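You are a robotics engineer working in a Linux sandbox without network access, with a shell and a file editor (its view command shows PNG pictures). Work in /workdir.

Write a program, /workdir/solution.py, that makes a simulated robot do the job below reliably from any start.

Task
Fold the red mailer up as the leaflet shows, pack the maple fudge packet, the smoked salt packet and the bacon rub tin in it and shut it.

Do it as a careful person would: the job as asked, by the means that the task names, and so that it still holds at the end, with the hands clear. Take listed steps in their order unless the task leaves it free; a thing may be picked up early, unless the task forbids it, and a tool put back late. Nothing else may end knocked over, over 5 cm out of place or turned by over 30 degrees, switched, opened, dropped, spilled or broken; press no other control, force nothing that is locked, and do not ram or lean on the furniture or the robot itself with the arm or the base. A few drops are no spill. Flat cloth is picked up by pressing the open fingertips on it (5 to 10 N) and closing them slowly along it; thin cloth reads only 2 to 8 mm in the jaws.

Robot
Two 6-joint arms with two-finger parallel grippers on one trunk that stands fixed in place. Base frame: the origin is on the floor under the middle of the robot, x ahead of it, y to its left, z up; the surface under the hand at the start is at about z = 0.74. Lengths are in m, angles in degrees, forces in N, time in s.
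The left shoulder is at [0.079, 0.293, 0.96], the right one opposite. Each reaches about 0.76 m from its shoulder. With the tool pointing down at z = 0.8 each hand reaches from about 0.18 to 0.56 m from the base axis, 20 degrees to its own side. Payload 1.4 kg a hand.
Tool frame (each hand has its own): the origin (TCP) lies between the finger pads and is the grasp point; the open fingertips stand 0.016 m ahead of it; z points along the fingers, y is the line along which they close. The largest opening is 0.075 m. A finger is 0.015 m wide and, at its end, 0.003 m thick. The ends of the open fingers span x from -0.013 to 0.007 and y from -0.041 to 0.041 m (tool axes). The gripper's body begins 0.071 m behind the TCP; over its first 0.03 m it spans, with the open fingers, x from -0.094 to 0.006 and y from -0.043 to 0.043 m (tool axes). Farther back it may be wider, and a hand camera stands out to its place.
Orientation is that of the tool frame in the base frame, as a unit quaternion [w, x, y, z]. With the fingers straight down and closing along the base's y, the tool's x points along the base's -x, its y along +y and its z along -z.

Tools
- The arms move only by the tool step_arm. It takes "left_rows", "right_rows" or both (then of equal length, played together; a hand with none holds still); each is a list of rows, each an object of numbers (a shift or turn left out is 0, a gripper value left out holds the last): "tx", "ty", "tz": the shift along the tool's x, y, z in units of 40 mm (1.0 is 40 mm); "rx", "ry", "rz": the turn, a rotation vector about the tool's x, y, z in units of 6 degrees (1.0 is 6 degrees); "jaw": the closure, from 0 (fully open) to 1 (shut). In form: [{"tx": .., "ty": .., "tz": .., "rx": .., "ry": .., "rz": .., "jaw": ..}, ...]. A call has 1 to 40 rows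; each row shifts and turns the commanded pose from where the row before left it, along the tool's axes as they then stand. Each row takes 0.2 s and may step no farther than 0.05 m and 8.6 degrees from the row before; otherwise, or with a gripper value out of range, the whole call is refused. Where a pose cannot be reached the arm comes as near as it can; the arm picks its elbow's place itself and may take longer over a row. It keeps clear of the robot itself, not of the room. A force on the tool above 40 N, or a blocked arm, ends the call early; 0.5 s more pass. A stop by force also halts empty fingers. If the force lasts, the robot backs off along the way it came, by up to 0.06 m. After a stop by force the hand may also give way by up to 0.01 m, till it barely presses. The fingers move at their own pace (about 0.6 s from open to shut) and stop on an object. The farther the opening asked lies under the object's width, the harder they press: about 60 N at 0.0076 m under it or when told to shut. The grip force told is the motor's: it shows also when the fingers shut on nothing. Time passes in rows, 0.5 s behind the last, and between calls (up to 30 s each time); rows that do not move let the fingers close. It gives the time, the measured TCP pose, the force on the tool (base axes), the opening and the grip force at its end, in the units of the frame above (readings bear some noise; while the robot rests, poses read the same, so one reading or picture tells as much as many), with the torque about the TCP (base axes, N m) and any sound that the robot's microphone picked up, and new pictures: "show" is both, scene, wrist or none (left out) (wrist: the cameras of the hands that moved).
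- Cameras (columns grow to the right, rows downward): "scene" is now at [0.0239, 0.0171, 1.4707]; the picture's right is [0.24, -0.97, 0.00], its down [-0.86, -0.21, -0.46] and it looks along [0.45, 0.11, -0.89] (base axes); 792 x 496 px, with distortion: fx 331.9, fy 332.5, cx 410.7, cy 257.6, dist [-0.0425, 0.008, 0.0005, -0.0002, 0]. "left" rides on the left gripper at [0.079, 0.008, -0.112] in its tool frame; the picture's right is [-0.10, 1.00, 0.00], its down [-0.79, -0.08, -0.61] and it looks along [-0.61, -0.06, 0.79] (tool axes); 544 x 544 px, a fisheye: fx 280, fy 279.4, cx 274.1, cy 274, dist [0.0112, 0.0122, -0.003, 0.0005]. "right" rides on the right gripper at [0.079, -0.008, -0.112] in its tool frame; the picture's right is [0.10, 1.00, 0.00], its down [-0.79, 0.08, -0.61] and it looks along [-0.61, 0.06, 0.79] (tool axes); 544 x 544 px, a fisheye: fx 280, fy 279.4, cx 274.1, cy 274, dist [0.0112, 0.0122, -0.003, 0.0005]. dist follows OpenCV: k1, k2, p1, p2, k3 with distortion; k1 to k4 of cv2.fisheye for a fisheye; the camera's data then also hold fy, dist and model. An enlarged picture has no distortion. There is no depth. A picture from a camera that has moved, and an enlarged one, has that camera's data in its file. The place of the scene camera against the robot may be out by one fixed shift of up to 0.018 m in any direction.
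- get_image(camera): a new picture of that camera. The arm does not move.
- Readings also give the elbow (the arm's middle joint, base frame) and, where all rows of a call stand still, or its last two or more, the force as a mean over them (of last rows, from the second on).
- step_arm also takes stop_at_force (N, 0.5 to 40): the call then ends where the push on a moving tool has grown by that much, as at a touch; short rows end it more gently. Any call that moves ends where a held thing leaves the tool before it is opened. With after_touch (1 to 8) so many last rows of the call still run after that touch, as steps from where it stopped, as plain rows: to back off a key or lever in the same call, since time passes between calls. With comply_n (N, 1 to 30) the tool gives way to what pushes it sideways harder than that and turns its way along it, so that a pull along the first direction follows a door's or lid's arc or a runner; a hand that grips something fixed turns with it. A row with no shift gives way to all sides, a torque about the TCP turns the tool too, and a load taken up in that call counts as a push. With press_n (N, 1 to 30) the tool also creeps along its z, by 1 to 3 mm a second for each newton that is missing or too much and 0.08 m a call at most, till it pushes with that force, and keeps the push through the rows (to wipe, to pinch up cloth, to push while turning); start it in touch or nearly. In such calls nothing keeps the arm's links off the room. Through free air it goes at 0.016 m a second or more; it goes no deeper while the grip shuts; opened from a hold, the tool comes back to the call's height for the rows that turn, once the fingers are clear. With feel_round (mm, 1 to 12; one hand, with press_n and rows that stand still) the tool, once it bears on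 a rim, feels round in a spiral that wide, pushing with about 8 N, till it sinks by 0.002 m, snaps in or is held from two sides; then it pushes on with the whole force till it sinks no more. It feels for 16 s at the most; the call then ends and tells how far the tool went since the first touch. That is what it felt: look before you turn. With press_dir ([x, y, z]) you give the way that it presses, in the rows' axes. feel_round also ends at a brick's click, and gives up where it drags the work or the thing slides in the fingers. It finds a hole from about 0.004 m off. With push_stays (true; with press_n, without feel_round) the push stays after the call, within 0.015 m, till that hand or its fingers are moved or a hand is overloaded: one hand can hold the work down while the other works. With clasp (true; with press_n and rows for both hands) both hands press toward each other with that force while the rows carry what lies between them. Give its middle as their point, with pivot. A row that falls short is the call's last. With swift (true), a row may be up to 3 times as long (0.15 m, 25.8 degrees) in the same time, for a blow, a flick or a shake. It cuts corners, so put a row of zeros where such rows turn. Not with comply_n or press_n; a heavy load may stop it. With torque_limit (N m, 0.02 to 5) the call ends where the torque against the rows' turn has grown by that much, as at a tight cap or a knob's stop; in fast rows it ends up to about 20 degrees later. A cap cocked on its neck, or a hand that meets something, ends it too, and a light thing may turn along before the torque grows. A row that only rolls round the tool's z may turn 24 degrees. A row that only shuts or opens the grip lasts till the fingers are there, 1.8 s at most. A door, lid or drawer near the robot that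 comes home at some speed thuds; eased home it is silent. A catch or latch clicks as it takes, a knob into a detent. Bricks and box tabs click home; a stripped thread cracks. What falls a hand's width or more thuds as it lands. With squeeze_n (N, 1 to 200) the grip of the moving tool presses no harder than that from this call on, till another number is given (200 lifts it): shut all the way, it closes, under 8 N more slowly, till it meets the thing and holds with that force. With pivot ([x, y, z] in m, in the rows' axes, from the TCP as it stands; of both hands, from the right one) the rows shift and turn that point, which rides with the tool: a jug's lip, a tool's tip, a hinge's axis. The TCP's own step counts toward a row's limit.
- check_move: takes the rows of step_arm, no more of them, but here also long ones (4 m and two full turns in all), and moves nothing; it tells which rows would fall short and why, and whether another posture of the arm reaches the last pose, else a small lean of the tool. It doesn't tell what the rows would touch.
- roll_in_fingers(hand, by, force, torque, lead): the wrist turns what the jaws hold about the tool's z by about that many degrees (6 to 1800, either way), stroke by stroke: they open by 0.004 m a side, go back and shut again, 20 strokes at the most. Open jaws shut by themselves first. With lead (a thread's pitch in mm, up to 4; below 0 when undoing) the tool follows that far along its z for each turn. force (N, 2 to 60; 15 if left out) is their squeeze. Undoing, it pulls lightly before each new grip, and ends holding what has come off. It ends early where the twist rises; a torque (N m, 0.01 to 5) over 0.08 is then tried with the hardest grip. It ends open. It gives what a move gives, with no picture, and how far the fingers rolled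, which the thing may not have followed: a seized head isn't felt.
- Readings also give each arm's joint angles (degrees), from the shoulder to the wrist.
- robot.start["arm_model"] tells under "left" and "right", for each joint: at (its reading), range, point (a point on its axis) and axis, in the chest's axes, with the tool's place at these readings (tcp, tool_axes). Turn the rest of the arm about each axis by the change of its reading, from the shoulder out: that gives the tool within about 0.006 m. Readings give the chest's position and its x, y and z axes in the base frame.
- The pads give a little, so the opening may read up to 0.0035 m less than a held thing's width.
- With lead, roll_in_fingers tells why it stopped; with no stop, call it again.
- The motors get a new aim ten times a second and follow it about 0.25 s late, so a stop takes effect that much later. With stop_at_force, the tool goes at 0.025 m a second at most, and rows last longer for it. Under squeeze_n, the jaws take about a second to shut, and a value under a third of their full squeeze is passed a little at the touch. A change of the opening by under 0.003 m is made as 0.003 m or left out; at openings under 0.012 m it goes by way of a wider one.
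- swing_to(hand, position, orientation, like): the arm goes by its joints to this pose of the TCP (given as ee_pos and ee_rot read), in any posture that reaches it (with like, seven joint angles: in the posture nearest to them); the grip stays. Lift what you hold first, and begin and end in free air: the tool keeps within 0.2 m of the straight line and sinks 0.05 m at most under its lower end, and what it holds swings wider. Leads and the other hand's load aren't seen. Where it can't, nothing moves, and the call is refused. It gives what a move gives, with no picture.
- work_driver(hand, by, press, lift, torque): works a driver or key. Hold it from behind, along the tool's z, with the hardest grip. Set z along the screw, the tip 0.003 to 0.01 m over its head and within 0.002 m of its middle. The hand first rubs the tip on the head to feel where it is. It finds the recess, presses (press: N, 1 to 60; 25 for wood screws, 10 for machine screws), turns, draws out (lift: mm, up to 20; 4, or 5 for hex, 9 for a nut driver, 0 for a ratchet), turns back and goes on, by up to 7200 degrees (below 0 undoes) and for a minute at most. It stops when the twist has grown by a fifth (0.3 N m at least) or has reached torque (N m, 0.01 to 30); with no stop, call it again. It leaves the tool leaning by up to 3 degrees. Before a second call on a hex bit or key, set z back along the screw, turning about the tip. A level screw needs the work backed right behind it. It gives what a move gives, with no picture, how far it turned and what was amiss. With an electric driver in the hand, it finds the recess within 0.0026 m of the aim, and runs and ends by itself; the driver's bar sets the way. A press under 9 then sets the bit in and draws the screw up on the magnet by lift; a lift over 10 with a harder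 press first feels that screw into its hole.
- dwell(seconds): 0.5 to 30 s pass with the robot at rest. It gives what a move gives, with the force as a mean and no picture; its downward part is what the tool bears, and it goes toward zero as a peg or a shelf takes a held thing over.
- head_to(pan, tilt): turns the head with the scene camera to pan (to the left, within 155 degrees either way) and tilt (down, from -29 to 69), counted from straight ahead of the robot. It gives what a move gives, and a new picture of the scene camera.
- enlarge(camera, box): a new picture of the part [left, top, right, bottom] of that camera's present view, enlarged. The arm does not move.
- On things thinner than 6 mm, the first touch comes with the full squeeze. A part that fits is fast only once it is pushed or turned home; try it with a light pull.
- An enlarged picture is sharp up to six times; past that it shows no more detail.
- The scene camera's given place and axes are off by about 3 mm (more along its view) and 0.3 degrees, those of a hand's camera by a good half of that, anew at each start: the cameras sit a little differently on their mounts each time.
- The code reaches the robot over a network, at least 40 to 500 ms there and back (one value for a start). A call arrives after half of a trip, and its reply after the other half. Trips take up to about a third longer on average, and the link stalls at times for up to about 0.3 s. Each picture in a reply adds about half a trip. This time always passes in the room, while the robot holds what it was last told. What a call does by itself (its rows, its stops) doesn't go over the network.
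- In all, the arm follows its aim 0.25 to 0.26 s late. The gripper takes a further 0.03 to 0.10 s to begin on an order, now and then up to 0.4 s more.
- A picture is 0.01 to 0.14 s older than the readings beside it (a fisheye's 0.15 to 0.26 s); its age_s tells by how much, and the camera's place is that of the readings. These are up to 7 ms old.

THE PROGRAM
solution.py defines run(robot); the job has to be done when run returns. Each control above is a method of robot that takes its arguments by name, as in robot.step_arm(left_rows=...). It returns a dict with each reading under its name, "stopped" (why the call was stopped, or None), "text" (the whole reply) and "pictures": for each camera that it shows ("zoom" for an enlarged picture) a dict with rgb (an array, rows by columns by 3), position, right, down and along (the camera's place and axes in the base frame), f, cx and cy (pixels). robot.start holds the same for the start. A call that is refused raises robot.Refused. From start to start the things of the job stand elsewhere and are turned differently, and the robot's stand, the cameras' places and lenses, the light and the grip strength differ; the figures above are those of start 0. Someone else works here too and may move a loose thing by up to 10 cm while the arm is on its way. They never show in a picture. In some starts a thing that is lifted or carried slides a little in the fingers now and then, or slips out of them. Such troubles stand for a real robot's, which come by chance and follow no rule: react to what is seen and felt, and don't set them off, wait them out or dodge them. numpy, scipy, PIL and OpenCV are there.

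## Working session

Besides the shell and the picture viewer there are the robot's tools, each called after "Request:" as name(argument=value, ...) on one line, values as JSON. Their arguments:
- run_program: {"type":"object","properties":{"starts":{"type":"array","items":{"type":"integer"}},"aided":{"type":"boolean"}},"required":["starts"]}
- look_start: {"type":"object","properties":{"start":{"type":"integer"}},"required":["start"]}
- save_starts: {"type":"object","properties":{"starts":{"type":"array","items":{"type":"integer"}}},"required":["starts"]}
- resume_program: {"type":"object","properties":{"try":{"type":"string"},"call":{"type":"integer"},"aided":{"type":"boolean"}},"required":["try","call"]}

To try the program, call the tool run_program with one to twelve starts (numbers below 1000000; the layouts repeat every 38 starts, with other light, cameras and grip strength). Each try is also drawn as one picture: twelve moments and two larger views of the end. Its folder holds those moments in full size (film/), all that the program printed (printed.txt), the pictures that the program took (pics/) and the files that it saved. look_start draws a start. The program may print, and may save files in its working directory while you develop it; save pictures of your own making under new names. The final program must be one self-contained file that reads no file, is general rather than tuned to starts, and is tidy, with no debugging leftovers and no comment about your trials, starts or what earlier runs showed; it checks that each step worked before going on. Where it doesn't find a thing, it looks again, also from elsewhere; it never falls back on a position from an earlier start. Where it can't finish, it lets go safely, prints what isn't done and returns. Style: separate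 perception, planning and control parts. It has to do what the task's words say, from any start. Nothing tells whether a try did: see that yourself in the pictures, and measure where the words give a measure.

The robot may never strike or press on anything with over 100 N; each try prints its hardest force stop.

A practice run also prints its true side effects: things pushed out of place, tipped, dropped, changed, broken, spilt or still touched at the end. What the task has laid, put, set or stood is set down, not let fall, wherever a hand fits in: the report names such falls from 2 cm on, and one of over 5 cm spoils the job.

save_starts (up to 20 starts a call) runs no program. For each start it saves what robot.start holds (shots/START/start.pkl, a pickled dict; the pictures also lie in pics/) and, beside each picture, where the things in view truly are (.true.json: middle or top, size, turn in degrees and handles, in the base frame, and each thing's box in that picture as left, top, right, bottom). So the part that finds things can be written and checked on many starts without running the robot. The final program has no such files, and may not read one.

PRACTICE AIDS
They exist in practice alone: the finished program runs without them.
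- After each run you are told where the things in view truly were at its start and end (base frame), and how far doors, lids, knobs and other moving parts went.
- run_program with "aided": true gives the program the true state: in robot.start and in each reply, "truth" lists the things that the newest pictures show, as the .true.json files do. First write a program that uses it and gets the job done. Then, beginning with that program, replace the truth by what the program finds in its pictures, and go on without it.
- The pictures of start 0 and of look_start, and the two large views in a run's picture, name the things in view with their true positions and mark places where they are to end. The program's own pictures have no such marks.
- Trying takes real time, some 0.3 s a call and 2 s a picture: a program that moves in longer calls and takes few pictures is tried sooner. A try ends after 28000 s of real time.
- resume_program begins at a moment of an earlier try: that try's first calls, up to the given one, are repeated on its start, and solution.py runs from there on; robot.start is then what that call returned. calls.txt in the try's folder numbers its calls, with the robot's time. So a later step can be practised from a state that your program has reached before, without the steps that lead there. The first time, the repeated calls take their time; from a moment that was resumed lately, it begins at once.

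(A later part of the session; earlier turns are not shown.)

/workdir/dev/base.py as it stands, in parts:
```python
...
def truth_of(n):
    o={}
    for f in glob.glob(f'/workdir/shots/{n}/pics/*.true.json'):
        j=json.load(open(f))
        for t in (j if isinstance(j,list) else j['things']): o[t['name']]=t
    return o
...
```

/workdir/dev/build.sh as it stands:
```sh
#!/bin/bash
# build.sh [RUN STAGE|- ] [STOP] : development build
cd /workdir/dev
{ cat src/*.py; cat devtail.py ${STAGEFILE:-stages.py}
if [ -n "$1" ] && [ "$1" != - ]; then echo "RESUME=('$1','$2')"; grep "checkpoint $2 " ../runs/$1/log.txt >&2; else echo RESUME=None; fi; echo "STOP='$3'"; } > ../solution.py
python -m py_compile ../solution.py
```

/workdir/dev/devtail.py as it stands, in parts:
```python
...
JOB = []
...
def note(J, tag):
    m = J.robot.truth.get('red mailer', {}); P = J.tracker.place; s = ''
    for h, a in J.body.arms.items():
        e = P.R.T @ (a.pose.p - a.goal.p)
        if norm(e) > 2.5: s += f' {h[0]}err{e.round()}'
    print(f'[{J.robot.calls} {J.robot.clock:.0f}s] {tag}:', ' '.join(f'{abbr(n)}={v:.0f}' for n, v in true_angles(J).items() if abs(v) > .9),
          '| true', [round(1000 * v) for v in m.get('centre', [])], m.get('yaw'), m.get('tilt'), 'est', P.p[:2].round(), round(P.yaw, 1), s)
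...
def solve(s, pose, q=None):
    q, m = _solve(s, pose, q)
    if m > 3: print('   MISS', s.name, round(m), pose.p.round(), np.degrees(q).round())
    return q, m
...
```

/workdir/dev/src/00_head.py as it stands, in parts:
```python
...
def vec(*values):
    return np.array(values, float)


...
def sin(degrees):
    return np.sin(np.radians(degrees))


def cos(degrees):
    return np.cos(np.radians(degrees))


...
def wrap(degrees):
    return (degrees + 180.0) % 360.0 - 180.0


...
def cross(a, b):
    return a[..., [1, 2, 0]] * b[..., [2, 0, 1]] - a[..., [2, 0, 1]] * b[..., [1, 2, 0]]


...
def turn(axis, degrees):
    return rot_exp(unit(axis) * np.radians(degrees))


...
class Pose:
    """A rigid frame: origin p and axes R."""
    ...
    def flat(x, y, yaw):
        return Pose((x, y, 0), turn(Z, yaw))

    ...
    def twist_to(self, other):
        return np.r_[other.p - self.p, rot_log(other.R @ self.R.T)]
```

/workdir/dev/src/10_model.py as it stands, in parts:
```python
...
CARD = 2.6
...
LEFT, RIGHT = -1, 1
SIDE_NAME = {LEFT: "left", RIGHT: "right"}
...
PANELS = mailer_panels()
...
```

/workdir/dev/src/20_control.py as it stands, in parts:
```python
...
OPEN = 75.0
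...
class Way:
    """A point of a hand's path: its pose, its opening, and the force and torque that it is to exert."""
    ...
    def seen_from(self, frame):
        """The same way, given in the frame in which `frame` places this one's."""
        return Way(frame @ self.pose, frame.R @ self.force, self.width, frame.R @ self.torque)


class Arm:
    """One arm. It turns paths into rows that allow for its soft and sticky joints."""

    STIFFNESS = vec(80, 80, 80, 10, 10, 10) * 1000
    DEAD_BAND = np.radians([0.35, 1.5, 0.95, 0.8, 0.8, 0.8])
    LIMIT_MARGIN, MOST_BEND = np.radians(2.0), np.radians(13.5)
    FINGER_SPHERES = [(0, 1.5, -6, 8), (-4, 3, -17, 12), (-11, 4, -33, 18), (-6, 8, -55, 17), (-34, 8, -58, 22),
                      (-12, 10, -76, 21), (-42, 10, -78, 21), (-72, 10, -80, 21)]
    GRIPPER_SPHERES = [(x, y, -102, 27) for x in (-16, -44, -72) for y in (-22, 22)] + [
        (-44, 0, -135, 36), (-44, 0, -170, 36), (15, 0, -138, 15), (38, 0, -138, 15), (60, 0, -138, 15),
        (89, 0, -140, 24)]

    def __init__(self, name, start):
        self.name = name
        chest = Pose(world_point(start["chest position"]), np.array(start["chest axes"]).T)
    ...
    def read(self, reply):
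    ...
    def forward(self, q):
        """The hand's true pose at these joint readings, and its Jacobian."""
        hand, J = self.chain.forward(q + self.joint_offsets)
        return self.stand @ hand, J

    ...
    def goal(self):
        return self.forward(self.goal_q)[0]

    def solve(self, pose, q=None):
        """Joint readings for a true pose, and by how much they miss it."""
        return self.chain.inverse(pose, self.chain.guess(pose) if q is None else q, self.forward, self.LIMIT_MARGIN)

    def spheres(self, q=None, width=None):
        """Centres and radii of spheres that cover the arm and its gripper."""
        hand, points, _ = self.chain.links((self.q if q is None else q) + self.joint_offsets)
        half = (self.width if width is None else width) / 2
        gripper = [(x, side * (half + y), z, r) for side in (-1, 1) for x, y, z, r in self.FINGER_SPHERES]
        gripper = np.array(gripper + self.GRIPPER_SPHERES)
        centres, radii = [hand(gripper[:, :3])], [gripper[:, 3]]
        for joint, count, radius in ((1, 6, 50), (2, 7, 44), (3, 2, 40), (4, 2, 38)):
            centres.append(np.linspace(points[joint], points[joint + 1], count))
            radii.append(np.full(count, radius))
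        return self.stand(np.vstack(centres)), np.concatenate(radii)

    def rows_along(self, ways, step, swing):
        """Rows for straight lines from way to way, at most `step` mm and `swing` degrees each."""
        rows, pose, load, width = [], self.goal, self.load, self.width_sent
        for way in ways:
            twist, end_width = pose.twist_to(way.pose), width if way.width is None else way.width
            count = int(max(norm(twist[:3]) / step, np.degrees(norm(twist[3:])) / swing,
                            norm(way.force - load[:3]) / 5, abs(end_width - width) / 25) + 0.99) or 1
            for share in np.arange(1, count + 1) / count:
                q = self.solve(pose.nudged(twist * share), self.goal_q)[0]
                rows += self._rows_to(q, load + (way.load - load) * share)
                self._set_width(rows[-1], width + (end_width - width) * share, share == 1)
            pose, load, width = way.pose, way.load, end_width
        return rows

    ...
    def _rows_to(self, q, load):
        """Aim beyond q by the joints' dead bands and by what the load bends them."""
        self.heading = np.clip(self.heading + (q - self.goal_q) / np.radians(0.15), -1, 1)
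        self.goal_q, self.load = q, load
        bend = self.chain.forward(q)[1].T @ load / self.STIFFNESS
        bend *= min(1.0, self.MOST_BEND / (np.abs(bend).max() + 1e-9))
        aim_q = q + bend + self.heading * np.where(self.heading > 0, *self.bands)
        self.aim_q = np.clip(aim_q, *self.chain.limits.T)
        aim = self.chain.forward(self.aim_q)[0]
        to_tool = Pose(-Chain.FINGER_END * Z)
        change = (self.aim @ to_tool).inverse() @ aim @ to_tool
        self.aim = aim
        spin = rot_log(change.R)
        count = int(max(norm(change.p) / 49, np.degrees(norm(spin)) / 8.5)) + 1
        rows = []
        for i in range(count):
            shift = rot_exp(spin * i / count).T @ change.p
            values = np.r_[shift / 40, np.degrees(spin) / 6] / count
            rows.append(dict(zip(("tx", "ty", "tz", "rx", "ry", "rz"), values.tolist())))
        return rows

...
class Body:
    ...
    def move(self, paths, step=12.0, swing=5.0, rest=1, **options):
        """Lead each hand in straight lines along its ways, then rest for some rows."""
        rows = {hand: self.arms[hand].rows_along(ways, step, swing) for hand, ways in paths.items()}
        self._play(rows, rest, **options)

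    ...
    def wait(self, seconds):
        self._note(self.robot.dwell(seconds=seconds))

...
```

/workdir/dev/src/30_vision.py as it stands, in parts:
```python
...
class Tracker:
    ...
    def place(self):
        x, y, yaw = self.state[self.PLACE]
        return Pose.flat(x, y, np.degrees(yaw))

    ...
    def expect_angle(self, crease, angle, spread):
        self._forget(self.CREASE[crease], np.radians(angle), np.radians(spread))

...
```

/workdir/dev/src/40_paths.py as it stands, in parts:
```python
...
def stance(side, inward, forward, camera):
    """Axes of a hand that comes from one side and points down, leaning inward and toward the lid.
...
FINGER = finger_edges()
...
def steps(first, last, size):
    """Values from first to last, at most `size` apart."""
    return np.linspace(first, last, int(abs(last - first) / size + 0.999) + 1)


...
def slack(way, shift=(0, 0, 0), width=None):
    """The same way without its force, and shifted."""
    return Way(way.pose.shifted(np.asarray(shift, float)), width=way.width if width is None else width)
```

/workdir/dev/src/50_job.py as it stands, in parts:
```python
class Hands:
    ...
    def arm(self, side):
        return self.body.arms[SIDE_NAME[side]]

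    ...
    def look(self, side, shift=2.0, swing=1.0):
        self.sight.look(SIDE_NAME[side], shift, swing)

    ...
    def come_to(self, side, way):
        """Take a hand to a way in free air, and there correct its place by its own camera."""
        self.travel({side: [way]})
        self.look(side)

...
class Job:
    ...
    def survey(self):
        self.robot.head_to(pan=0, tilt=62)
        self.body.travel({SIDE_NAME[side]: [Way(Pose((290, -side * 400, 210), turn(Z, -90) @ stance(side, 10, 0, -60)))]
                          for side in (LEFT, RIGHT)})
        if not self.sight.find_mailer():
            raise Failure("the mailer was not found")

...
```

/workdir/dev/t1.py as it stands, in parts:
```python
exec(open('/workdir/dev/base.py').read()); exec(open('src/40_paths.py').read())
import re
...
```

```bash
cd /workdir/dev
python3 - <<'E'
p='src/20_control.py'; s=open(p).read()
s=s.replace('''    def rows_along(self''','''    def bend(self, q, load):
        """How far a load at the hand bends each joint."""
        return self.chain.forward(q)[1].T @ load / self.STIFFNESS

    def ease(self, ways, least=0.0):
        """How far the ways stay from the arm's limits, in about degrees; no use going on under `least`."""
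        ease, q = 30.0, None
        for way in ways:
            q, miss = self.solve(way.pose, q)
            joints, (low, high) = np.degrees(q), np.degrees(self.chain.limits).T
            centres, radii = self.spheres(q, way.width, upper_arm=False)
            plate = np.hypot(*np.maximum(centres[:, [0, 2]] - self.STAND_CORNER, 0).T) - radii
            spare = np.degrees(self.MOST_BEND - np.abs(self.bend(q, way.load)).max())
            ease = min(ease, (joints - low).min() - 2, (high - joints).min() - 2, (joints[2] - 22) / 2, 146 - joints[2],
                       80 - abs(joints[4] - 90), plate.min() / 2, 4 * spare + 6, 30 - 30 * miss)
            if ease < least:
                break
        return ease

    def rows_along(self''')
s=s.replace("bend = self.chain.forward(q)[1].T @ load / self.STIFFNESS\n        bend *=","bend = self.bend(q, load)\n        bend *=")
s=s.replace("def spheres(self, q=None, width=None):","def spheres(self, q=None, width=None, upper_arm=True):")
s=s.replace("((1, 6, 50), (2, 7, 44), (3, 2, 40), (4, 2, 38)):","((1, 6 * upper_arm, 50), (2, 7, 44), (3, 2, 40), (4, 2, 38)):")
s=s.replace("    FINGER_SPHERES =","    STAND_CORNER = vec(150, 153)\n    FINGER_SPHERES =")
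open(p,'w').write(s)
p='src/40_paths.py'; s=open(p).read()
s+='''def easiest(arms, place, options, ways_of):
    """The option whose ways, given in the frame of a place, lie farthest from its arm's limits.

    Each option begins with the side of the arm. Gives the ease and the option.
    """
    best = (-np.inf, None)
    for option in options:
        ways = [way.seen_from(place) for way in ways_of(*option[1:])]
        best = max(best, (arms[SIDE_NAME[option[0]]].ease(ways, best[0]), option), key=lambda pair: pair[0])
    return best


class FrontGrip:
    """Ways of a hand that closes across the front wall, at some x and with some lean along it."""

    DEPTH, HINGE = 62.5, PANELS["front wall"].hinge

    def __init__(self, x, lean, camera):
        self.x, self.R = x, stance(camera, lean, 0, 0)
        self.corner = -(FINGER[:, [0, 2]] @ self.R[2, [0, 2]]).min()

    def bite(self, roll, span=OPEN, down=0.0, forward=0.0, lift=0.0, width=None):
        """One fingertip bears on the bottom; the other, `span` from it, lifts the wall by its edge."""
        rolled = turn(-X, roll - 2)
        tip, half = vec(self.x, -49, CARD + self.corner), rolled @ Y * span / 2
        near, far = vec(0, forward, -down), rolled @ Z * lift
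        return Way(Pose(tip - half, rolled @ self.R), near + far, width, cross(half, near - far))

    def climb(self, first, down):
        """The fingers close on the slanting wall and right it, one sliding up its inner face."""
        held = self.DEPTH * sin(first)
        ways = []
        for width in np.linspace(self.DEPTH * cos(first), 0, 13):
            angle = np.degrees(np.arctan2(held, width))
            edge = self.HINGE + vec(self.x, -self.DEPTH * cos(angle), self.DEPTH * sin(angle))
            force = -down * Z
            ways.append(Way(Pose(edge + vec(0, width / 2, 1 + self.corner - held), self.R), force, max(width - 8, 0),
                            cross(Y * width / 2, force)))
        return ways

    def pinch(self, angle, down=0.0, width=None, height=22.0):
        """The fingers lie along the wall, their ends at some height on it."""
        rolled = turn(-X, angle - 90)
        torque = -X * PANELS["front wall"].torque * (angle > 95)
        return Way(Pose(self.HINGE + rolled @ vec(self.x, 0, height), rolled @ self.R), -down * Z, width, torque)


'''
open(p,'w').write(s)
E
cat > f1.py <<'E'
exec(open('base.py').read()); exec(open('src/40_paths.py').read())
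import itertools,time
def ways(x,lean,cam):
    g=FrontGrip(x,lean,cam)
    return [g.pinch(120,6,0),g.bite(0,OPEN,22,7,width=OPEN),g.bite(28,66,20,2,5.5,66),g.pinch(90,0,0,90)]
for n in range(38):
    t=truth_of(n)['red mailer']; box=Pose.flat(t['centre'][0]*1000,t['centre'][1]*1000,t['yaw']); t0=time.time()
    print(n,box.p[:2],round(wrap(box.yaw+90)),[ (round(e),o) for e,o in (easiest(ARMS,box,itertools.product((LEFT,RIGHT),(-70,-30,30,70),leans,(-1,1)),ways) for leans in ((0,),(0,15,-15,30)))],round(time.time()-t0,1))
E
OMP_NUM_THREADS=1 python3 f1.py
```

```text
0 [306. -50.] 10 [(0, (-1, 30, 0, -1)), (6, (-1, 70, 15, -1))] 0.4
1 [360.  38.] 15 [(20, (-1, -70, 0, -1)), (28, (-1, 30, 15, -1))] 0.4
2 [ 304. -140.] 80 [(23, (1, 70, 0, -1)), (23, (1, 70, 0, -1))] 0.5
3 [260. -47.] -11 [(-11, (1, -70, 0, 1)), (-11, (1, -70, -15, 1))] 0.3
4 [460. 188.] -67 [(17, (-1, 70, 0, 1)), (26, (-1, -70, 30, 1))] 0.5
5 [462. -94.] 50 [(-9, (1, -70, 0, 1)), (19, (-1, -70, 15, -1))] 0.6
6 [499.  28.] -52 [(-560, (-1, 70, 0, -1)), (24, (1, 70, 15, 1))] 0.8
7 [418.  57.] -65 [(8, (1, 70, 0, 1)), (21, (-1, -30, 30, 1))] 0.5
8 [445. -13.] 30 [(10, (-1, -70, 0, -1)), (29, (-1, -70, 15, -1))] 0.5
9 [462.  16.] -15 [(-368, (-1, -70, 0, 1)), (25, (1, 70, 30, 1))] 0.6
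10 [429.  50.] -58 [(12, (1, 70, 0, 1)), (22, (1, 70, 15, 1))] 0.5
11 [364.  38.] -62 [(15, (1, 30, 0, 1)), (19, (-1, -70, 30, 1))] 0.3
12 [ 437. -101.] -6 [(6, (1, 70, 0, 1)), (22, (1, -70, 30, 1))] 0.6
13 [443.  12.] 82 [(13, (-1, -70, 0, -1)), (27, (-1, -70, 15, -1))] 0.5
14 [508.  35.] 56 [(13, (-1, -70, 0, -1)), (30, (-1, -70, 15, -1))] 0.7
15 [317.  -2.] -21 [(17, (1, -30, 0, 1)), (20, (1, -70, 15, 1))] 0.4
16 [334. -32.] -26 [(20, (1, -30, 0, 1)), (28, (1, -70, 15, 1))] 0.4
17 [456.   2.] -3 [(-120, (-1, -70, 0, 1)), (19, (1, 70, 30, 1))] 0.6
18 [379. -74.] 41 [(16, (-1, -70, 0, -1)), (18, (-1, -30, 15, -1))] 0.4
19 [332.  19.] 15 [(13, (-1, 30, 0, -1)), (23, (-1, 70, 15, -1))] 0.4
20 [ 453. -147.] -5 [(8, (1, 70, 0, -1)), (19, (1, -70, 30, 1))] 0.7
21 [301. 177.] -32 [(-1, (-1, -70, 0, 1)), (6, (-1, -70, -15, 1))] 0.5
22 [437.  35.] -13 [(-93, (-1, -70, 0, 1)), (26, (1, 30, 30, 1))] 0.6
23 [473. 150.] -163 [(15, (-1, 70, 0, 1)), (17, (-1, 30, 15, 1))] 0.6
24 [359. -70.] -15 [(20, (1, 30, 0, 1)), (28, (1, -30, 15, 1))] 0.5
25 [452. -50.] -5 [(-71, (1, 70, 0, 1)), (22, (1, 30, 30, 1))] 0.7
26 [317. -31.] -16 [(13, (1, -30, 0, 1)), (16, (1, -70, 15, 1))] 0.4
27 [427. -18.] -36 [(23, (1, 70, 0, 1)), (30, (1, 30, 15, 1))] 0.6
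28 [381. 172.] -12 [(12, (-1, 30, 0, -1)), (21, (1, 70, 30, 1))] 0.5
29 [392. -39.] -8 [(13, (1, 70, 0, 1)), (27, (1, -70, 30, 1))] 0.5
30 [340.  10.] -75 [(14, (1, 30, 0, 1)), (22, (1, -30, 15, 1))] 0.4
31 [506. -77.] 112 [(19, (1, -70, 0, -1)), (30, (1, -70, 15, -1))] 1.0
32 [349. -97.] 8 [(13, (1, 30, 0, 1)), (22, (-1, 30, 30, -1))] 0.5
33 [290.  30.] 62 [(17, (-1, 70, 0, -1)), (17, (-1, 70, 0, -1))] 0.3
34 [429. -13.] 14 [(1, (-1, -70, 0, -1)), (26, (-1, -30, 30, -1))] 0.6
35 [ 419. -194.] 89 [(30, (1, -30, 0, -1)), (30, (1, 70, 15, -1))] 0.9
36 [348.   5.] -21 [(21, (1, 30, 0, 1)), (27, (1, -30, 15, 1))] 0.4
37 [403. 134.] -24 [(8, (-1, 30, 0, 1)), (20, (1, 70, 15, 1))] 0.5
```

```bash
cd /workdir/dev; cat > x4.py <<'E'
import itertools
def lagof(a):
    return f'w {a.width:.1f} joints {np.degrees(a.aim_q-a.q)} F {a.sensed_force} rot {JOB[0].tracker.place.R.T@np.degrees(a.goal.twist_to(a.pose)[3:])}'
def ways(x,lean,cam):
    g=FrontGrip(x,lean,cam)
    return [g.pinch(120,6,0),g.bite(0,OPEN,22,7,width=OPEN),g.bite(28,66,20,2,5.5,66),g.pinch(90,0,0,90)]
def s_near(J):
    J.survey(); H=J.hands
    e,o=easiest(J.body.arms,J.tracker.place,itertools.product((LEFT,RIGHT),(-70,-30,30,70),(0,15,30),(-1,1)),ways); print(e,o)
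    J.memory={'o':o}; side=o[0]; g=FrontGrip(*o[1:])
    H.come_to(side,slack(g.bite(0),90*Z,OPEN)); H.move(side,[slack(g.bite(0),25*Z)],rest=2); H.look(side)
def s_bite(J):
    H=J.hands; o=J.memory['o']; side=o[0]; g=FrontGrip(*o[1:]); a=H.arm(side); S,Fa,down=18,7,23
    def N(t): J.note(t); print('   ',lagof(a))
    H.move(side,[slack(g.bite(0),6*Z),g.bite(0),g.bite(0,down=down,lift=-2)],step=6,rest=2); N('pressed')
    H.move(side,[g.bite(0,68,down,Fa,-1,60)],rest=4,squeeze_n=S); N('squeezed')
    H.move(side,[g.bite(th,66,down,Fa*(1-th/40),min(5.5,th*2)) for th in (1,2,3.5,6,9,13,18,23,28)]); N('up')
    J.body.wait(1.5); J.note('held')
    H.move(side,[g.bite(th,OPEN,10,width=OPEN) for th in (24,12,2)],rest=2); N('back')
    H.move(side,g.climb(14,12),rest=3,squeeze_n=200); N('climbed')
    J.body.wait(3)
    H.move(side,[g.pinch(80,0,40,45),g.pinch(80,0,50,22),g.pinch(90,0,30,22),g.pinch(90,0,0,22)],rest=2); N('regrip')
    H.move(side,[g.pinch(th,6) for th in (96,104,112,120)],rest=2); N('rolled')
    J.body.wait(6)
    H.move(side,[g.pinch(th) for th in (95,75)],rest=2); N('back')
    H.move(side,[slack(g.pinch(75),60*Z)],rest=2); N('lifted')
STAGES=[s_near,s_bite]
E
STAGEFILE=x4.py ./build.sh - -
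```

```text
(no output)
```

Request:
run_program(starts=[17,7,35], aided=true)

```text
start 17: the program ran to its end; ended at 50 s after 20 calls; force stops 0; side effects: gift box front is still touched; picture: runs/029_start17/film.png
truly, at the start (base frame, m): red mailer middle [0.456, 0.002, 0.741], turned -93.0 degrees; maple fudge packet middle [0.568, 0.217, 0.749], turned 133.0 degrees; red mailer inside top [0.46, 0.002, 0.743], turned -93.0 degrees; smoked salt packet middle [0.448, 0.338, 0.749], turned -59.0 degrees; bacon rub tin middle [0.681, -0.278, 0.749], turned 152.0 degrees; red mailer right front ear middle [0.364, -0.114, 0.741], turned to -0.0 degrees (shut 90.0, open 0.0); red mailer left front ear middle [0.375, 0.126, 0.741], turned to -0.0 degrees (shut 90.0, open 0.0); red mailer left inner wall middle [0.465, 0.201, 0.741], turned to 0.0 degrees (shut 90.0, open 0.0); red mailer left wall top middle [0.464, 0.167, 0.741], turned to 0.0 degrees (shut 90.0, open 0.0); red mailer front wall middle [0.369, 0.006, 0.741], turned to 0.0 degrees (shut 90.0, open 0.0); red mailer right outer wall middle [0.45, -0.128, 0.741], turned to -0.0 degrees (shut 90.0, open 0.0); red mailer right wall top middle [0.449, -0.163, 0.741], turned to 0.0 degrees (shut 90.0, open 0.0); red mailer left outer wall middle [0.462, 0.132, 0.741], turned to -0.0 degrees (shut 90.0, open 0.0); red mailer right inner wall middle [0.447, -0.197, 0.741], turned to 0.0 degrees (shut 90.0, open 0.0); red mailer right back ear middle [0.537, -0.122, 0.741], turned to 0.0 degrees (shut 90.0, open 0.0); red mailer left back ear middle [0.548, 0.118, 0.741], turned to 0.0 degrees (shut 90.0, open 0.0)
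truly, at the end (base frame, m): red mailer middle [0.467, -0.007, 0.763], turned -94.0 degrees; maple fudge packet middle [0.61, 0.222, 0.749], turned 90.0 degrees; red mailer inside top [0.471, -0.008, 0.764], turned -94.0 degrees; smoked salt packet middle [0.448, 0.338, 0.749], turned -59.0 degrees; bacon rub tin middle [0.681, -0.278, 0.749], turned 152.0 degrees; red mailer right front ear middle [0.394, -0.119, 0.805], turned to 0.0 degrees (shut 90.0, open 0.0); red mailer front wall middle [0.402, 0.0, 0.798], turned to 68.6 degrees (shut 90.0, open 0.0); red mailer right outer wall middle [0.457, -0.137, 0.772], turned to 0.6 degrees (shut 90.0, open 0.0); red mailer right wall top middle [0.455, -0.171, 0.775], turned to -0.1 degrees (shut 90.0, open 0.0); red mailer right inner wall middle [0.452, -0.205, 0.778], turned to -0.1 degrees (shut 90.0, open 0.0); red mailer right back ear middle [0.544, -0.134, 0.765], turned to 1.3 degrees (shut 90.0, open 0.0); red mailer back wall middle [0.554, -0.014, 0.756], turned to 1.4 degrees (shut 90.0, open 0.0); red mailer left front ear middle [0.411, 0.119, 0.788], turned to -0.0 degrees (shut 90.0, open 0.0); red mailer left outer wall middle [0.477, 0.122, 0.754], turned to 0.8 degrees (shut 90.0, open 0.0); red mailer left wall top middle [0.479, 0.157, 0.752], turned to 0.5 degrees (shut 90.0, open 0.0); red mailer right lid wing middle [0.633, -0.131, 0.759], turned to 1.0 degrees (shut 90.0, open 0.0)
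truly, parts that move: red mailer right front ear turns from 90 (shut) to 0 (open) degrees: -0 at the start, -0 to -0 on the way, 0 at the end; red mailer left front ear turns from 90 (shut) to 0 (open) degrees: -0 at the start, -0 to -0 on the way, -0 at the end; red mailer left inner wall turns from 90 (shut) to 0 (open) degrees: 0 at the start, 0 to 0 on the way, 0 at the end; red mailer left wall top turns from 90 (shut) to 0 (open) degrees: 0 at the start, 0 to 0.5 on the way, 0.5 at the end; red mailer front wall turns from 90 (shut) to 0 (open) degrees: 0 at the start, 0 to 107 on the way, 68.6 at the end; red mailer right outer wall turns from 90 (shut) to 0 (open) degrees: -0 at the start, -0 to 0.7 on the way, 0.6 at the end; red mailer right wall top turns from 90 (shut) to 0 (open) degrees: 0 at the start, -0.1 to 0 on the way, -0.1 at the end; red mailer left outer wall turns from 90 (shut) to 0 (open) degrees: -0 at the start, -0 to 0.8 on the way, 0.8 at the end

start 7: the program ran to its end; ended at 53 s after 20 calls; force stops 0; side effects: none; picture: runs/029_start7/film.png
truly, at the start (base frame, m): red mailer middle [0.418, 0.057, 0.741], turned -155.0 degrees; maple fudge packet middle [0.381, 0.289, 0.749], turned 1.0 degrees; red mailer inside top [0.42, 0.053, 0.743], turned -155.0 degrees; smoked salt packet middle [0.568, 0.286, 0.749], turned 110.0 degrees; bacon rub tin middle [0.342, -0.228, 0.749], turned -18.0 degrees; red mailer right inner wall middle [0.237, -0.026, 0.741], turned to -0.0 degrees (shut 90.0, open 0.0); red mailer right wall top middle [0.269, -0.012, 0.741], turned to -0.0 degrees (shut 90.0, open 0.0); red mailer right outer wall middle [0.3, 0.003, 0.741], turned to -0.0 degrees (shut 90.0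, open 0.0); red mailer right back ear middle [0.345, -0.072, 0.741], turned to 0.0 degrees (shut 90.0, open 0.0); red mailer right front ear middle [0.273, 0.086, 0.741], turned to -0.0 degrees (shut 90.0, open 0.0); red mailer front wall middle [0.382, 0.137, 0.741], turned to 0.0 degrees (shut 90.0, open 0.0); red mailer right lid wing middle [0.391, -0.148, 0.741], turned to 0.0 degrees (shut 90.0, open 0.0); red mailer back wall middle [0.455, -0.023, 0.741], turned to -0.0 degrees (shut 90.0, open 0.0); red mailer left front ear middle [0.492, 0.186, 0.741], turned to -0.0 degrees (shut 90.0, open 0.0); red mailer lid middle [0.491, -0.102, 0.741], turned to -0.0 degrees (shut 90.0, open 0.0); red mailer left outer wall middle [0.537, 0.111, 0.741], turned to -0.0 degrees (shut 90.0, open 0.0)
truly, at the end (base frame, m): red mailer middle [0.408, 0.055, 0.742], turned -153.0 degrees; maple fudge packet middle [0.381, 0.289, 0.749], turned 1.0 degrees; red mailer inside top [0.41, 0.051, 0.743], turned -153.0 degrees; smoked salt packet middle [0.568, 0.286, 0.749], turned 110.0 degrees; bacon rub tin middle [0.342, -0.228, 0.749], turned -18.0 degrees; red mailer front wall middle [0.37, 0.131, 0.753], turned to 21.0 degrees (shut 90.0, open 0.0); red mailer left front ear middle [0.478, 0.184, 0.752], turned to 0.0 degrees (shut 90.0, open 0.0); red mailer left outer wall middle [0.525, 0.113, 0.742], turned to 0.0 degrees (shut 90.0, open 0.0); red mailer left wall top middle [0.556, 0.128, 0.742], turned to -0.1 degrees (shut 90.0, open 0.0); red mailer right front ear middle [0.263, 0.077, 0.752], turned to 0.0 degrees (shut 90.0, open 0.0); red mailer back wall middle [0.448, -0.024, 0.742], turned to -0.1 degrees (shut 90.0, open 0.0); red mailer left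 back ear middle [0.554, 0.031, 0.742], turned to 0.1 degrees (shut 90.0, open 0.0); red mailer left inner wall middle [0.586, 0.144, 0.742], turned to -0.0 degrees (shut 90.0, open 0.0); red mailer right outer wall middle [0.292, -0.004, 0.742], turned to 0.0 degrees (shut 90.0, open 0.0); red mailer right wall top middle [0.261, -0.019, 0.742], turned to -0.0 degrees (shut 90.0, open 0.0); red mailer right back ear middle [0.34, -0.077, 0.742], turned to 0.0 degrees (shut 90.0, open 0.0)
truly, parts that move: red mailer right inner wall turns from 90 (shut) to 0 (open) degrees: -0 at the start, -0 to -0 on the way, -0 at the end; red mailer right wall top turns from 90 (shut) to 0 (open) degrees: -0 at the start, -0 to -0 on the way, -0 at the end; red mailer right outer wall turns from 90 (shut) to 0 (open) degrees: -0 at the start, -0 to 0.3 on the way, 0 at the end; red mailer right back ear turns from 90 (shut) to 0 (open) degrees: 0 at the start, 0 to 0 on the way, 0 at the end; red mailer right front ear turns from 90 (shut) to 0 (open) degrees: -0 at the start, -0 to -0 on the way, 0 at the end; red mailer front wall turns from 90 (shut) to 0 (open) degrees: 0 at the start, 0 to 53 on the way, 21 at the end; red mailer right lid wing turns from 90 (shut) to 0 (open) degrees: 0 at the start, 0 to 0 on the way, 0 at the end; red mailer back wall turns from 90 (shut) to 0 (open) degrees: -0 at the start, -0.4 to -0 on the way, -0.1 at the end

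start 35: the program ran to its end; ended at 38 s after 17 calls; force stops 0; side effects: gift box front is still touched; picture: runs/029_start35/film.png
truly, at the start (base frame, m): red mailer middle [0.419, -0.194, 0.741], turned -1.0 degrees; maple fudge packet middle [0.411, 0.318, 0.749], turned 11.0 degrees; red mailer inside top [0.419, -0.19, 0.743], turned -1.0 degrees; smoked salt packet middle [0.363, 0.155, 0.749], turned -20.0 degrees; bacon rub tin middle [0.334, -0.456, 0.749], turned 98.0 degrees; red mailer left front ear middle [0.297, -0.279, 0.741], turned to -0.0 degrees (shut 90.0, open 0.0); red mailer left outer wall middle [0.289, -0.192, 0.741], turned to -0.0 degrees (shut 90.0, open 0.0); red mailer left wall top middle [0.254, -0.192, 0.741], turned to -0.0 degrees (shut 90.0, open 0.0); red mailer left inner wall middle [0.22, -0.191, 0.741], turned to -0.0 degrees (shut 90.0, open 0.0); red mailer front wall middle [0.417, -0.282, 0.741], turned to 0.0 degrees (shut 90.0, open 0.0); red mailer left back ear middle [0.3, -0.106, 0.741], turned to 0.0 degrees (shut 90.0, open 0.0); red mailer left lid wing middle [0.311, -0.018, 0.741], turned to 0.0 degrees (shut 90.0, open 0.0); red mailer back wall middle [0.42, -0.106, 0.741], turned to -0.0 degrees (shut 90.0, open 0.0); red mailer tuck flap middle [0.423, 0.063, 0.741], turned to -0.0 degrees (shut 90.0, open 0.0); red mailer lid middle [0.421, -0.02, 0.741], turned to -0.0 degrees (shut 90.0, open 0.0); red mailer right front ear middle [0.537, -0.283, 0.741], turned to -0.0 degrees (shut 90.0, open 0.0)
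truly, at the end (base frame, m): red mailer middle [0.415, -0.12, 0.742], turned -1.0 degrees; maple fudge packet middle [0.411, 0.318, 0.749], turned 11.0 degrees; red mailer inside top [0.415, -0.116, 0.743], turned -1.0 degrees; smoked salt packet middle [0.355, 0.186, 0.749], turned 8.0 degrees; bacon rub tin middle [0.334, -0.456, 0.749], turned 98.0 degrees; red mailer front wall middle [0.413, -0.207, 0.75], turned to 15.7 degrees (shut 90.0, open 0.0); red mailer right front ear middle [0.533, -0.208, 0.749], turned to -0.0 degrees (shut 90.0, open 0.0); red mailer left front ear middle [0.293, -0.204, 0.749], turned to 0.0 degrees (shut 90.0, open 0.0); red mailer right outer wall middle [0.545, -0.122, 0.742], turned to 0.2 degrees (shut 90.0, open 0.0); red mailer right wall top middle [0.58, -0.123, 0.742], turned to -0.1 degrees (shut 90.0, open 0.0); red mailer left outer wall middle [0.285, -0.118, 0.742], turned to 0.0 degrees (shut 90.0, open 0.0); red mailer back wall middle [0.416, -0.032, 0.742], turned to -0.7 degrees (shut 90.0, open 0.0); red mailer right inner wall middle [0.614, -0.124, 0.742], turned to -0.1 degrees (shut 90.0, open 0.0); red mailer left wall top middle [0.25, -0.118, 0.742], turned to -0.1 degrees (shut 90.0, open 0.0); red mailer right back ear middle [0.536, -0.036, 0.742], turned to 0.0 degrees (shut 90.0, open 0.0); red mailer left back ear middle [0.296, -0.032, 0.742], turned to 0.0 degrees (shut 90.0, open 0.0)
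truly, parts that move: red mailer left front ear turns from 90 (shut) to 0 (open) degrees: -0 at the start, -0 to -0 on the way, 0 at the end; red mailer left outer wall turns from 90 (shut) to 0 (open) degrees: -0 at the start, -0 to 0.2 on the way, 0 at the end; red mailer left wall top turns from 90 (shut) to 0 (open) degrees: -0 at the start, -0.1 to -0 on the way, -0.1 at the end; red mailer left inner wall turns from 90 (shut) to 0 (open) degrees: -0 at the start, -0 to -0 on the way, -0 at the end; red mailer front wall turns from 90 (shut) to 0 (open) degrees: 0 at the start, 0 to 54 on the way, 15.7 at the end; red mailer left back ear turns from 90 (shut) to 0 (open) degrees: 0 at the start, 0 to 0 on the way, 0 at the end; red mailer left lid wing turns from 90 (shut) to 0 (open) degrees: 0 at the start, 0 to 0 on the way, 0 at the end; red mailer back wall turns from 90 (shut) to 0 (open) degrees: -0 at the start, -0.7 to -0 on the way, -0.7 at the end
```

```bash
cd /workdir; tail -n 40 runs/029*/log.txt | cut -c1-200
```

```text
==> runs/029_start17/log.txt <==
   MISS right 30 [427.  72.  20.] [ 38.  90.   4.  86.  59. -45.]
   MISS right 80 [427.  72.  20.] [ 41.  76.  30.  86.  92. 116.]
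   MISS right 14 [427.  72.  20.] [ 35.  90.   7.  84.  49. -44.]
   MISS right 60 [425.  32.  20.] [ 32.  75.  35.  86.  74. 116.]
   MISS right 33 [425.  32.  20.] [ 38.  93.   4.  86.  69. -49.]
   MISS right 68 [425.  32.  20.] [ 36.  73.  36.  86.  85. 116.]
   MISS right 45 [425.  32.  20.] [ 35.  90.   4.  86.  61. -42.]
   MISS right 78 [425.  32.  20.] [ 40.  72.  37.  86.  97. 116.]
   MISS right 8 [422. -28.  20.] [ 26.  71.  45.  86.  75. 116.]
   MISS right 21 [422. -28.  20.] [ 34.  77.  30.  86.  72. -54.]
   MISS right 23 [422. -28.  20.] [ 30.  70.  45.  86.  85. 116.]
   MISS right 11 [422. -28.  20.] [ 30.  88.  11.  86.  61. -57.]
   MISS right 37 [422. -28.  20.] [ 34.  69.  45.  86.  96. 116.]
   MISS right 4 [420. -68.  20.] [ 22.  72.  44.  86.  78. 112.]
   MISS right 14 [420. -68.  20.] [ 31.  74.  38.  86.  74. -58.]
   MISS right 17 [420. -68.  20.] [ 27.  67.  51.  86.  88. 116.]
   MISS right 30 [420. -68.  20.] [ 31.  67.  51.  86.  99. 116.]
14.753997966058321 (1, 70, 30, 1)
=== checkpoint s_near call 8
[9 16s] pressed:  | true [456, 2, 741] -93.0 0 est [473.   1.] -92.9  rerr[11. -7. -8.]
    w 74.9 joints [-0.1  7.4  4.3  6.9  2.6  2.6] F [-0.4 -0.3 27.9] rot [-1.7 -1.9 -0.2]
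[10 18s] squeezed:  | true [456, 2, 742] -93.0 0 est [473.   1.] -92.9  rerr[ 6. -0. -4.]
    w 65.1 joints [-1.5  6.3  1.5  0.3  6.5 -0.5] F [-13.4  -1.2  27.2] rot [-0.5 -1.3 -0.5]
[11 20s] up: fw=30 | true [457, 2, 741] -93.0 0 est [473.   1.] -92.9  rerr[ 4.  0. -0.]
    w 61.9 joints [-1.2  5.5  1.  -8.9  6.6 -2.1] F [-10.9  -1.5  20.7] rot [-0.5 -1.1 -0.5]
[12 22s] held: fw=30 | true [457, 2, 741] -93.0 0 est [473.   1.] -92.9  rerr[ 4.  0. -0.]
[13 25s] back: fw=10 | true [457, 2, 742] -93.0 0 est [473.   1.] -92.9  rerr[ 3. -5. -1.]
    w 74.9 joints [0.4 1.8 2.  1.9 2.7 1.7] F [ 2.2 -0.4  7.9] rot [-1.  -0.4  0.1]
[14 29s] climbed: fw=61 | true [460, 1, 741] -93.0 0 est [473.   1.] -92.9  rerr[  6. -21.  -4.]
    w 7.7 joints [-0.9  4.3  0.8 -1.3  3.5 -1.7] F [-9.6 -1.2 15. ] rot [-4.7 -1.5 -0.2]
[16 36s] regrip: fw=65 | true [511, 7, 741] -94.0 0 est [473.   1.] -92.9  rerr[-10.  32.  24.]
    w 6.3 joints [ 0.1  2.7  1.6  2.8 -1.4  0.5] F [-2.4 -1.6  8.3] rot [6.  2.5 0.1]
[17 38s] rolled: fw=107 | true [510, 7, 742] -93.0 0 est [473.   1.] -92.9  rerr[-8. 53. 31.]
    w 2.4 joints [ 0.8  6.5  3.4  4.4  0.4 -1. ] F [-0.8 -0.9 16.4] rot [11.1  3.8 -1.7]
[19 48s] back: fw=69 rbe=1 rlw=1 | true [490, 11, 742] -93.0 0 est [473.   1.] -92.9  rerr[-13.  22.  26.]
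    w 2.4 joints [0.9 1.  1.4 2.2 1.8 1.5] F [ 4.1 -0.1  5.1] rot [4.8 3.8 0.5]
[20 50s] lifted: fw=69 rbe=1 bw=1 rlw=1 | true [467, -7, 763] -94.0 7 est [473.   1.] -92.9  rerr[ 1.  3. -0.]
    w 2.4 joints [ 0.5 -1.2 -1.2  1.7  0.7  0.8] F [ 1.2 -1.5 -3.9] rot [ 0.5  0.2 -0.3]
=== checkpoint s_bite call 20
[20 50s] end: fw=69 rbe=1 bw=1 rlw=1 | true [467, -7, 763] -94.0 7 est [473.   1.] -92.9  rerr[ 1.  3. -0.]

==> runs/029_start35/log.txt <==
   MISS right 44 [ 394. -229.   20.] [  28.   62.   73.   86.  106. -116.]
   MISS right 46 [ 454. -230.   20.] [  31.   62.   76.   73.  125. -116.]
   MISS right 46 [ 454. -230.   20.] [  28.   68.   62.   86.  116. -116.]
   MISS right 53 [ 454. -230.   20.] [  25.   67.   61.   86.  109. -116.]
   MISS right 50 [ 494. -230.   20.] [  29.   73.   55.   85.  126. -116.]
   MISS right 83 [ 494. -230.   20.] [  26.   70.   54.   86.  116. -116.]
   MISS right 61 [ 494. -230.   20.] [  24.   70.   52.   86.  111. -116.]
29.96534733387169 (1, 30, 15, -1)
=== checkpoint s_near call 8
[9 16s] pressed:  | true [419, -194, 741] -1.0 0 est [ 420. -191.] -0.3  rerr[-10.  -1.  -8.]
    w 75.1 joints [-0.4  7.   4.   2.4  3.9 -2.2] F [-1.6  1.3 25.9] rot [-0.4  1.9 -0.3]
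[10 17s] squeezed:  | true [419, -195, 741] -1.0 0 est [ 420. -191.] -0.3  rerr[-9.  2. -6.]
    w 72.4 joints [ 2.   6.8  3.4  2.2 -2.1  1.3] F [-0.3 -7.7 25.1] rot [0.4 1.5 0.2]
[11 20s] up: fw=30 | true [418, -193, 741] -1.0 0 est [ 420. -191.] -0.3  rerr[-7.  2. -5.]
    w 64.3 joints [ 1.5  5.3  1.2 -1.6 -5.8  2. ] F [-3.3 -6.3  7.7] rot [ 1.1  1.7 -0.5]
[12 22s] held: fw=10 | true [418, -192, 741] -1.0 0 est [ 420. -191.] -0.3  rerr[-7.  5. -7.]
[13 24s] back: fw=10 | true [418, -192, 742] -1.0 0 est [ 420. -191.] -0.3  rerr[-7. -5. -2.]
    w 74.5 joints [-0.3  1.9  1.7  0.2 -0.3 -1.1] F [2.8 0.4 7.5] rot [-1.5  0.9 -0.3]
[14 29s] climbed: fw=52 | true [416, -168, 741] -1.0 0 est [ 420. -191.] -0.3  rerr[-10.  -8. -10.]
    w 7.5 joints [ 0.7  1.4 -0.5  2.9 -0.6  0.5] F [-3.3 -3.3  2.5] rot [-1.3  1.5 -1.2]
[16 36s] regrip: fw=30 | true [418, -144, 741] 0.0 0 est [ 420. -191.] -0.3  rerr[-0. -0.  4.]
    w 8.2 joints [ 0.3  1.3 -0.2 -0.7  0.9  0.3] F [-4.5 -2.5  5.2] rot [ 0.2  0.5 -0.7]
   STOPPED 17 stopped in row 8 (right hand): the held thing left the tool; the commanded pose is now the measured one
Traceback (most recent call last):
  File "solution.py", line 1238, in run
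    f(J); checkpoint(J, f.__name__)
    ~^^^
  File "solution.py", line 1264, in s_bite
    H.move(side,[g.pinch(th,6) for th in (96,104,112,120)],rest=2); N('rolled')
    ~~~~~~^^^^^^^^^^^^^^^^^^^^^^^^^^^^^^^^^^^^^^^^^^^^^^^^^^^^^^^^
  File "solution.py", line 1032, in move
    self.body.move(self._in_world({side: ways}), **pace)
    ~~~~~~~~~~~~~~^^^^^^^^^^^^^^^^^^^^^^^^^^^^^^^^^^^^^^
  File "solution.py", line 463, in move
    self._play(rows, rest, **options)
    ~~~~~~~~~~^^^^^^^^^^^^^^^^^^^^^^^
  File "solution.py", line 485, in _play
    raise Blocked(reply["stopped"])
<run_path>.Blocked: stopped in row 8 (right hand): the held thing left the tool; the commanded pose is now the measured one
[17 38s] end: fw=16 | true [415, -120, 742] -1.0 0 est [ 420. -191.] -0.3 

==> runs/029_start7/log.txt <==
   MISS left 4 [375.  94.  20.] [  39.   63.   62.   86.   89. -113.]
   MISS left 17 [375.  94.  20.] [  34.   62.   62.   86.   79. -116.]
   MISS left 50 [339.  77.  20.] [  38.   61.   67.   86.   76. -113.]
   MISS right 66 [466. 136.  20.] [  45.   56.   80.   15.   68. -116.]
   MISS right 32 [466. 136.  20.] [37. 92.  4. 63. 62. 22.]
   MISS right 78 [466. 136.  20.] [  43.   61.   66.   31.   60. -116.]
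   MISS right 90 [466. 136.  20.] [  41.   70.   47.   49.   53. -116.]
   MISS right 64 [430. 119.  20.] [  47.   49.   93.   10.   70. -116.]
   MISS right 17 [430. 119.  20.] [38. 80. 27. 62. 61. 17.]
   MISS right 75 [430. 119.  20.] [  45.   53.   81.   24.   61. -116.]
   MISS right 88 [430. 119.  20.] [  43.   60.   67.   40.   54. -116.]
   MISS right 59 [375.  94.  20.] [  50.   40.  109.    3.   72. -116.]
   MISS right 71 [375.  94.  20.] [  48.   43.  100.   17.   64. -116.]
   MISS right 85 [375.  94.  20.] [  46.   48.   88.   30.   57. -116.]
   MISS right 55 [339.  77.  20.] [  53.   35.  119.   -1.   73. -116.]
   MISS right 68 [339.  77.  20.] [  50.   38.  110.   12.   65. -116.]
   MISS right 82 [339.  77.  20.] [  48.   42.  100.   26.   58. -116.]
22.611810714838285 (-1, -30, 30, 1)
=== checkpoint s_near call 8
[9 18s] pressed:  | true [418, 57, 741] -155.0 0 est [417.  58.] -154.3  lerr[ 10. -11. -11.]
    w 75.0 joints [ 0.2  6.9  4.5 11.8 -1.6 -1.9] F [ 1.6  0.5 23.7] rot [-2.  -2.  -0.3]
[10 19s] squeezed:  | true [418, 57, 741] -155.0 0 est [417.  58.] -154.3  lerr[ 7. -3. -5.]
    w 65.7 joints [ 1.6  6.3  2.2  4.1 -5.3 -0.1] F [-4.2  8.8 23.3] rot [-0.9 -2.1 -0.4]
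[11 22s] up: fw=29 | true [418, 57, 741] -155.0 0 est [417.  58.] -154.3  lerr[ 5. -2. -5.]
    w 60.8 joints [ 1.3  5.1  0.9 -5.6 -5.8  1.7] F [-4.3  6.8 18.1] rot [-0.4 -2.1  0. ]
[12 24s] held: fw=29 | true [418, 57, 741] -155.0 0 est [417.  58.] -154.3  lerr[ 5. -2. -5.]
[13 27s] back: fw=10 | true [418, 57, 742] -155.0 0 est [417.  58.] -154.3  lerr[  3. -10.  -1.]
    w 75.0 joints [-0.3  1.6  2.3  2.9 -2.9 -1.8] F [ 2.9 -3.9  7.9] rot [-2.1 -0.3  0.1]
[14 31s] climbed: fw=53 | true [418, 55, 741] -156.0 0 est [417.  58.] -154.3  lerr[  5. -32. -10.]
    w 7.7 joints [ 1.2  3.5  0.6  0.2 -3.9  1.3] F [-4.8  8.5 11.9] rot [-6.5 -1.8  0.8]
[16 38s] regrip: fw=21 | true [418, 47, 742] -155.0 0 est [417.  58.] -154.3  lerr[-2.  3.  2.] rerr[ 2. -1.  0.]
    w 0.0 joints [ 0.2  1.1 -0.7  1.2  0.7  0.7] F [-3.4  4.   1.5] rot [0.6 0.6 0.2]
[17 41s] rolled: fw=21 | true [418, 46, 742] -155.0 0 est [417.  58.] -154.3  lerr[  8.  -3. -15.] rerr[ 2. -1.  0.]
    w 0.0 joints [ 0.3  1.7 -1.   1.6  0.9  1.1] F [-5.7  7.9  2.6] rot [-0.1 -2.5  0.2]
[19 51s] back: fw=21 | true [408, 55, 742] -153.0 0 est [417.  58.] -154.3  rerr[ 3. -1.  0.]
    w 0.0 joints [-0.3 -1.3  0.9 -1.4 -0.6 -0.5] F [ 4.5 -4.5 -3.2] rot [-0.3 -0.2 -0.2]
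[20 53s] lifted: fw=21 | true [408, 55, 742] -153.0 0 est [417.  58.] -154.3  lerr[-1.  2.  2.] rerr[ 3. -1.  0.]
    w 0.0 joints [-0.3 -1.4 -0.7  0.9 -0.5 -0.5] F [-0.9 -0.4 -4.2] rot [ 0.3  0.2 -0.3]
=== checkpoint s_bite call 20
[20 53s] end: fw=21 | true [408, 55, 742] -153.0 0 est [417.  58.] -154.3  lerr[-1.  2.  2.] rerr[ 3. -1.  0.]
```

```bash
cd /workdir/dev; python3 - <<'E'
p='src/40_paths.py'; s=open(p).read()
a=s.index("    def climb(self"); b=s.index("    def pinch(self")
s=s[:a]+'''    def climb(self, first, roll, down):
        """The fingers close on the slanting wall and right it, one sliding up its inner face."""
        held, rolled, ways = self.DEPTH * sin(first), turn(-X, roll), []
        for width in steps(self.DEPTH * cos(first), np.sqrt(max(self.LEAST_HOLD ** 2 - held ** 2, 0)), 5):
            angle = np.degrees(np.arctan2(held, width))
            offset = vec(self.x, width / 2 - self.DEPTH * cos(angle), self.DEPTH * sin(angle) + 1 + self.corner - held)
            ways.append(Way(Pose(self.HINGE + rolled @ offset, rolled @ self.R), -down * Z, max(width - 2, 0),
                            cross(rolled @ Y * width / 2, -down * Z) - X * PANELS["front wall"].torque))
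        return ways

'''+s[b:]
s=s.replace('DEPTH, HINGE = 62.5, PANELS','DEPTH, LEAST_HOLD, HINGE = 62.5, 22.0, PANELS')
open(p,'w').write(s)
p='devtail.py'; s=open(p).read()
s=s.replace("if m > 3: print","if m > 3 and sys._getframe(1).f_code.co_name.startswith('rows'): print")
open(p,'w').write(s)
E
cat > x4.py <<'E'
import itertools
def lagof(a):
    return f'w {a.width:.1f} joints {np.degrees(a.aim_q-a.q)} F {a.sensed_force} rot {JOB[0].tracker.place.R.T@np.degrees(a.goal.twist_to(a.pose)[3:])}'
def ways(x,lean,cam):
    g=FrontGrip(x,lean,cam)
    return [g.pinch(120,6,0,35),g.bite(0,OPEN,22,7,width=OPEN),g.bite(28,66,20,2,5.5,66),g.pinch(90,0,0,90)]
def s_near(J):
    J.survey(); H=J.hands
    e,o=easiest(J.body.arms,J.tracker.place,itertools.product((LEFT,RIGHT),(-70,-30,30,70),(0,15,30),(-1,1)),ways); print(e,o)
    J.memory={'o':o}; side=o[0]; g=FrontGrip(*o[1:])
    H.come_to(side,slack(g.bite(0),90*Z,OPEN))
def s_bite(J):
    H=J.hands; o=J.memory['o']; side=o[0]; g=FrontGrip(*o[1:]); a=H.arm(side); S,Fa,down=18,7,23
    def N(t): J.note(t); print('   ',lagof(a))
    for rep in range(4):
        H.move(side,[slack(g.bite(0),(25+J.angle('front wall')/2)*Z,OPEN)],rest=2); H.look(side); first=J.angle('front wall'); J.note(f'look {first:.1f}')
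        H.move(side,[slack(g.bite(0),6*Z),g.bite(0),g.bite(0,down=down,lift=-2)],step=8,rest=2)
        span=66*cos(first)
        H.move(side,[g.bite(0,span+2,down,Fa,-1,span-8)],rest=4,squeeze_n=S); N('squeezed')
        H.move(side,[g.bite(th,span,down,Fa*(1-th/40),min(5.5,th*2)) for th in (1,2,3.5,6,9,13,18,23,28)]); N('up')
        if first>5:
            ws=g.climb(first,28,14); H.move(side,ws,rest=2,squeeze_n=200); N('climbed')
            if ws[-1].width==0: break
            J.body.wait(3)
            H.move(side,[slack(w,width=min(w.width+25,OPEN)) for w in ws[::-2]],step=20,rest=0)
        else: J.body.wait(1.5)
        H.move(side,[g.bite(th,OPEN,width=OPEN) for th in (24,12,2)],rest=0)
        J.tracker.expect_angle('front wall',first*1.5+11,6)
    J.body.wait(6); h=62.5*(1-sin(first))
    H.move(side,[g.pinch(th,height=h) for th in (95,72)],rest=2); N('back')
    H.move(side,[slack(g.pinch(72,height=h),60*Z)],rest=2); N('lifted')
STAGES=[s_near,s_bite]
E
STAGEFILE=x4.py ./build.sh - -
```

```text
(no output)
```

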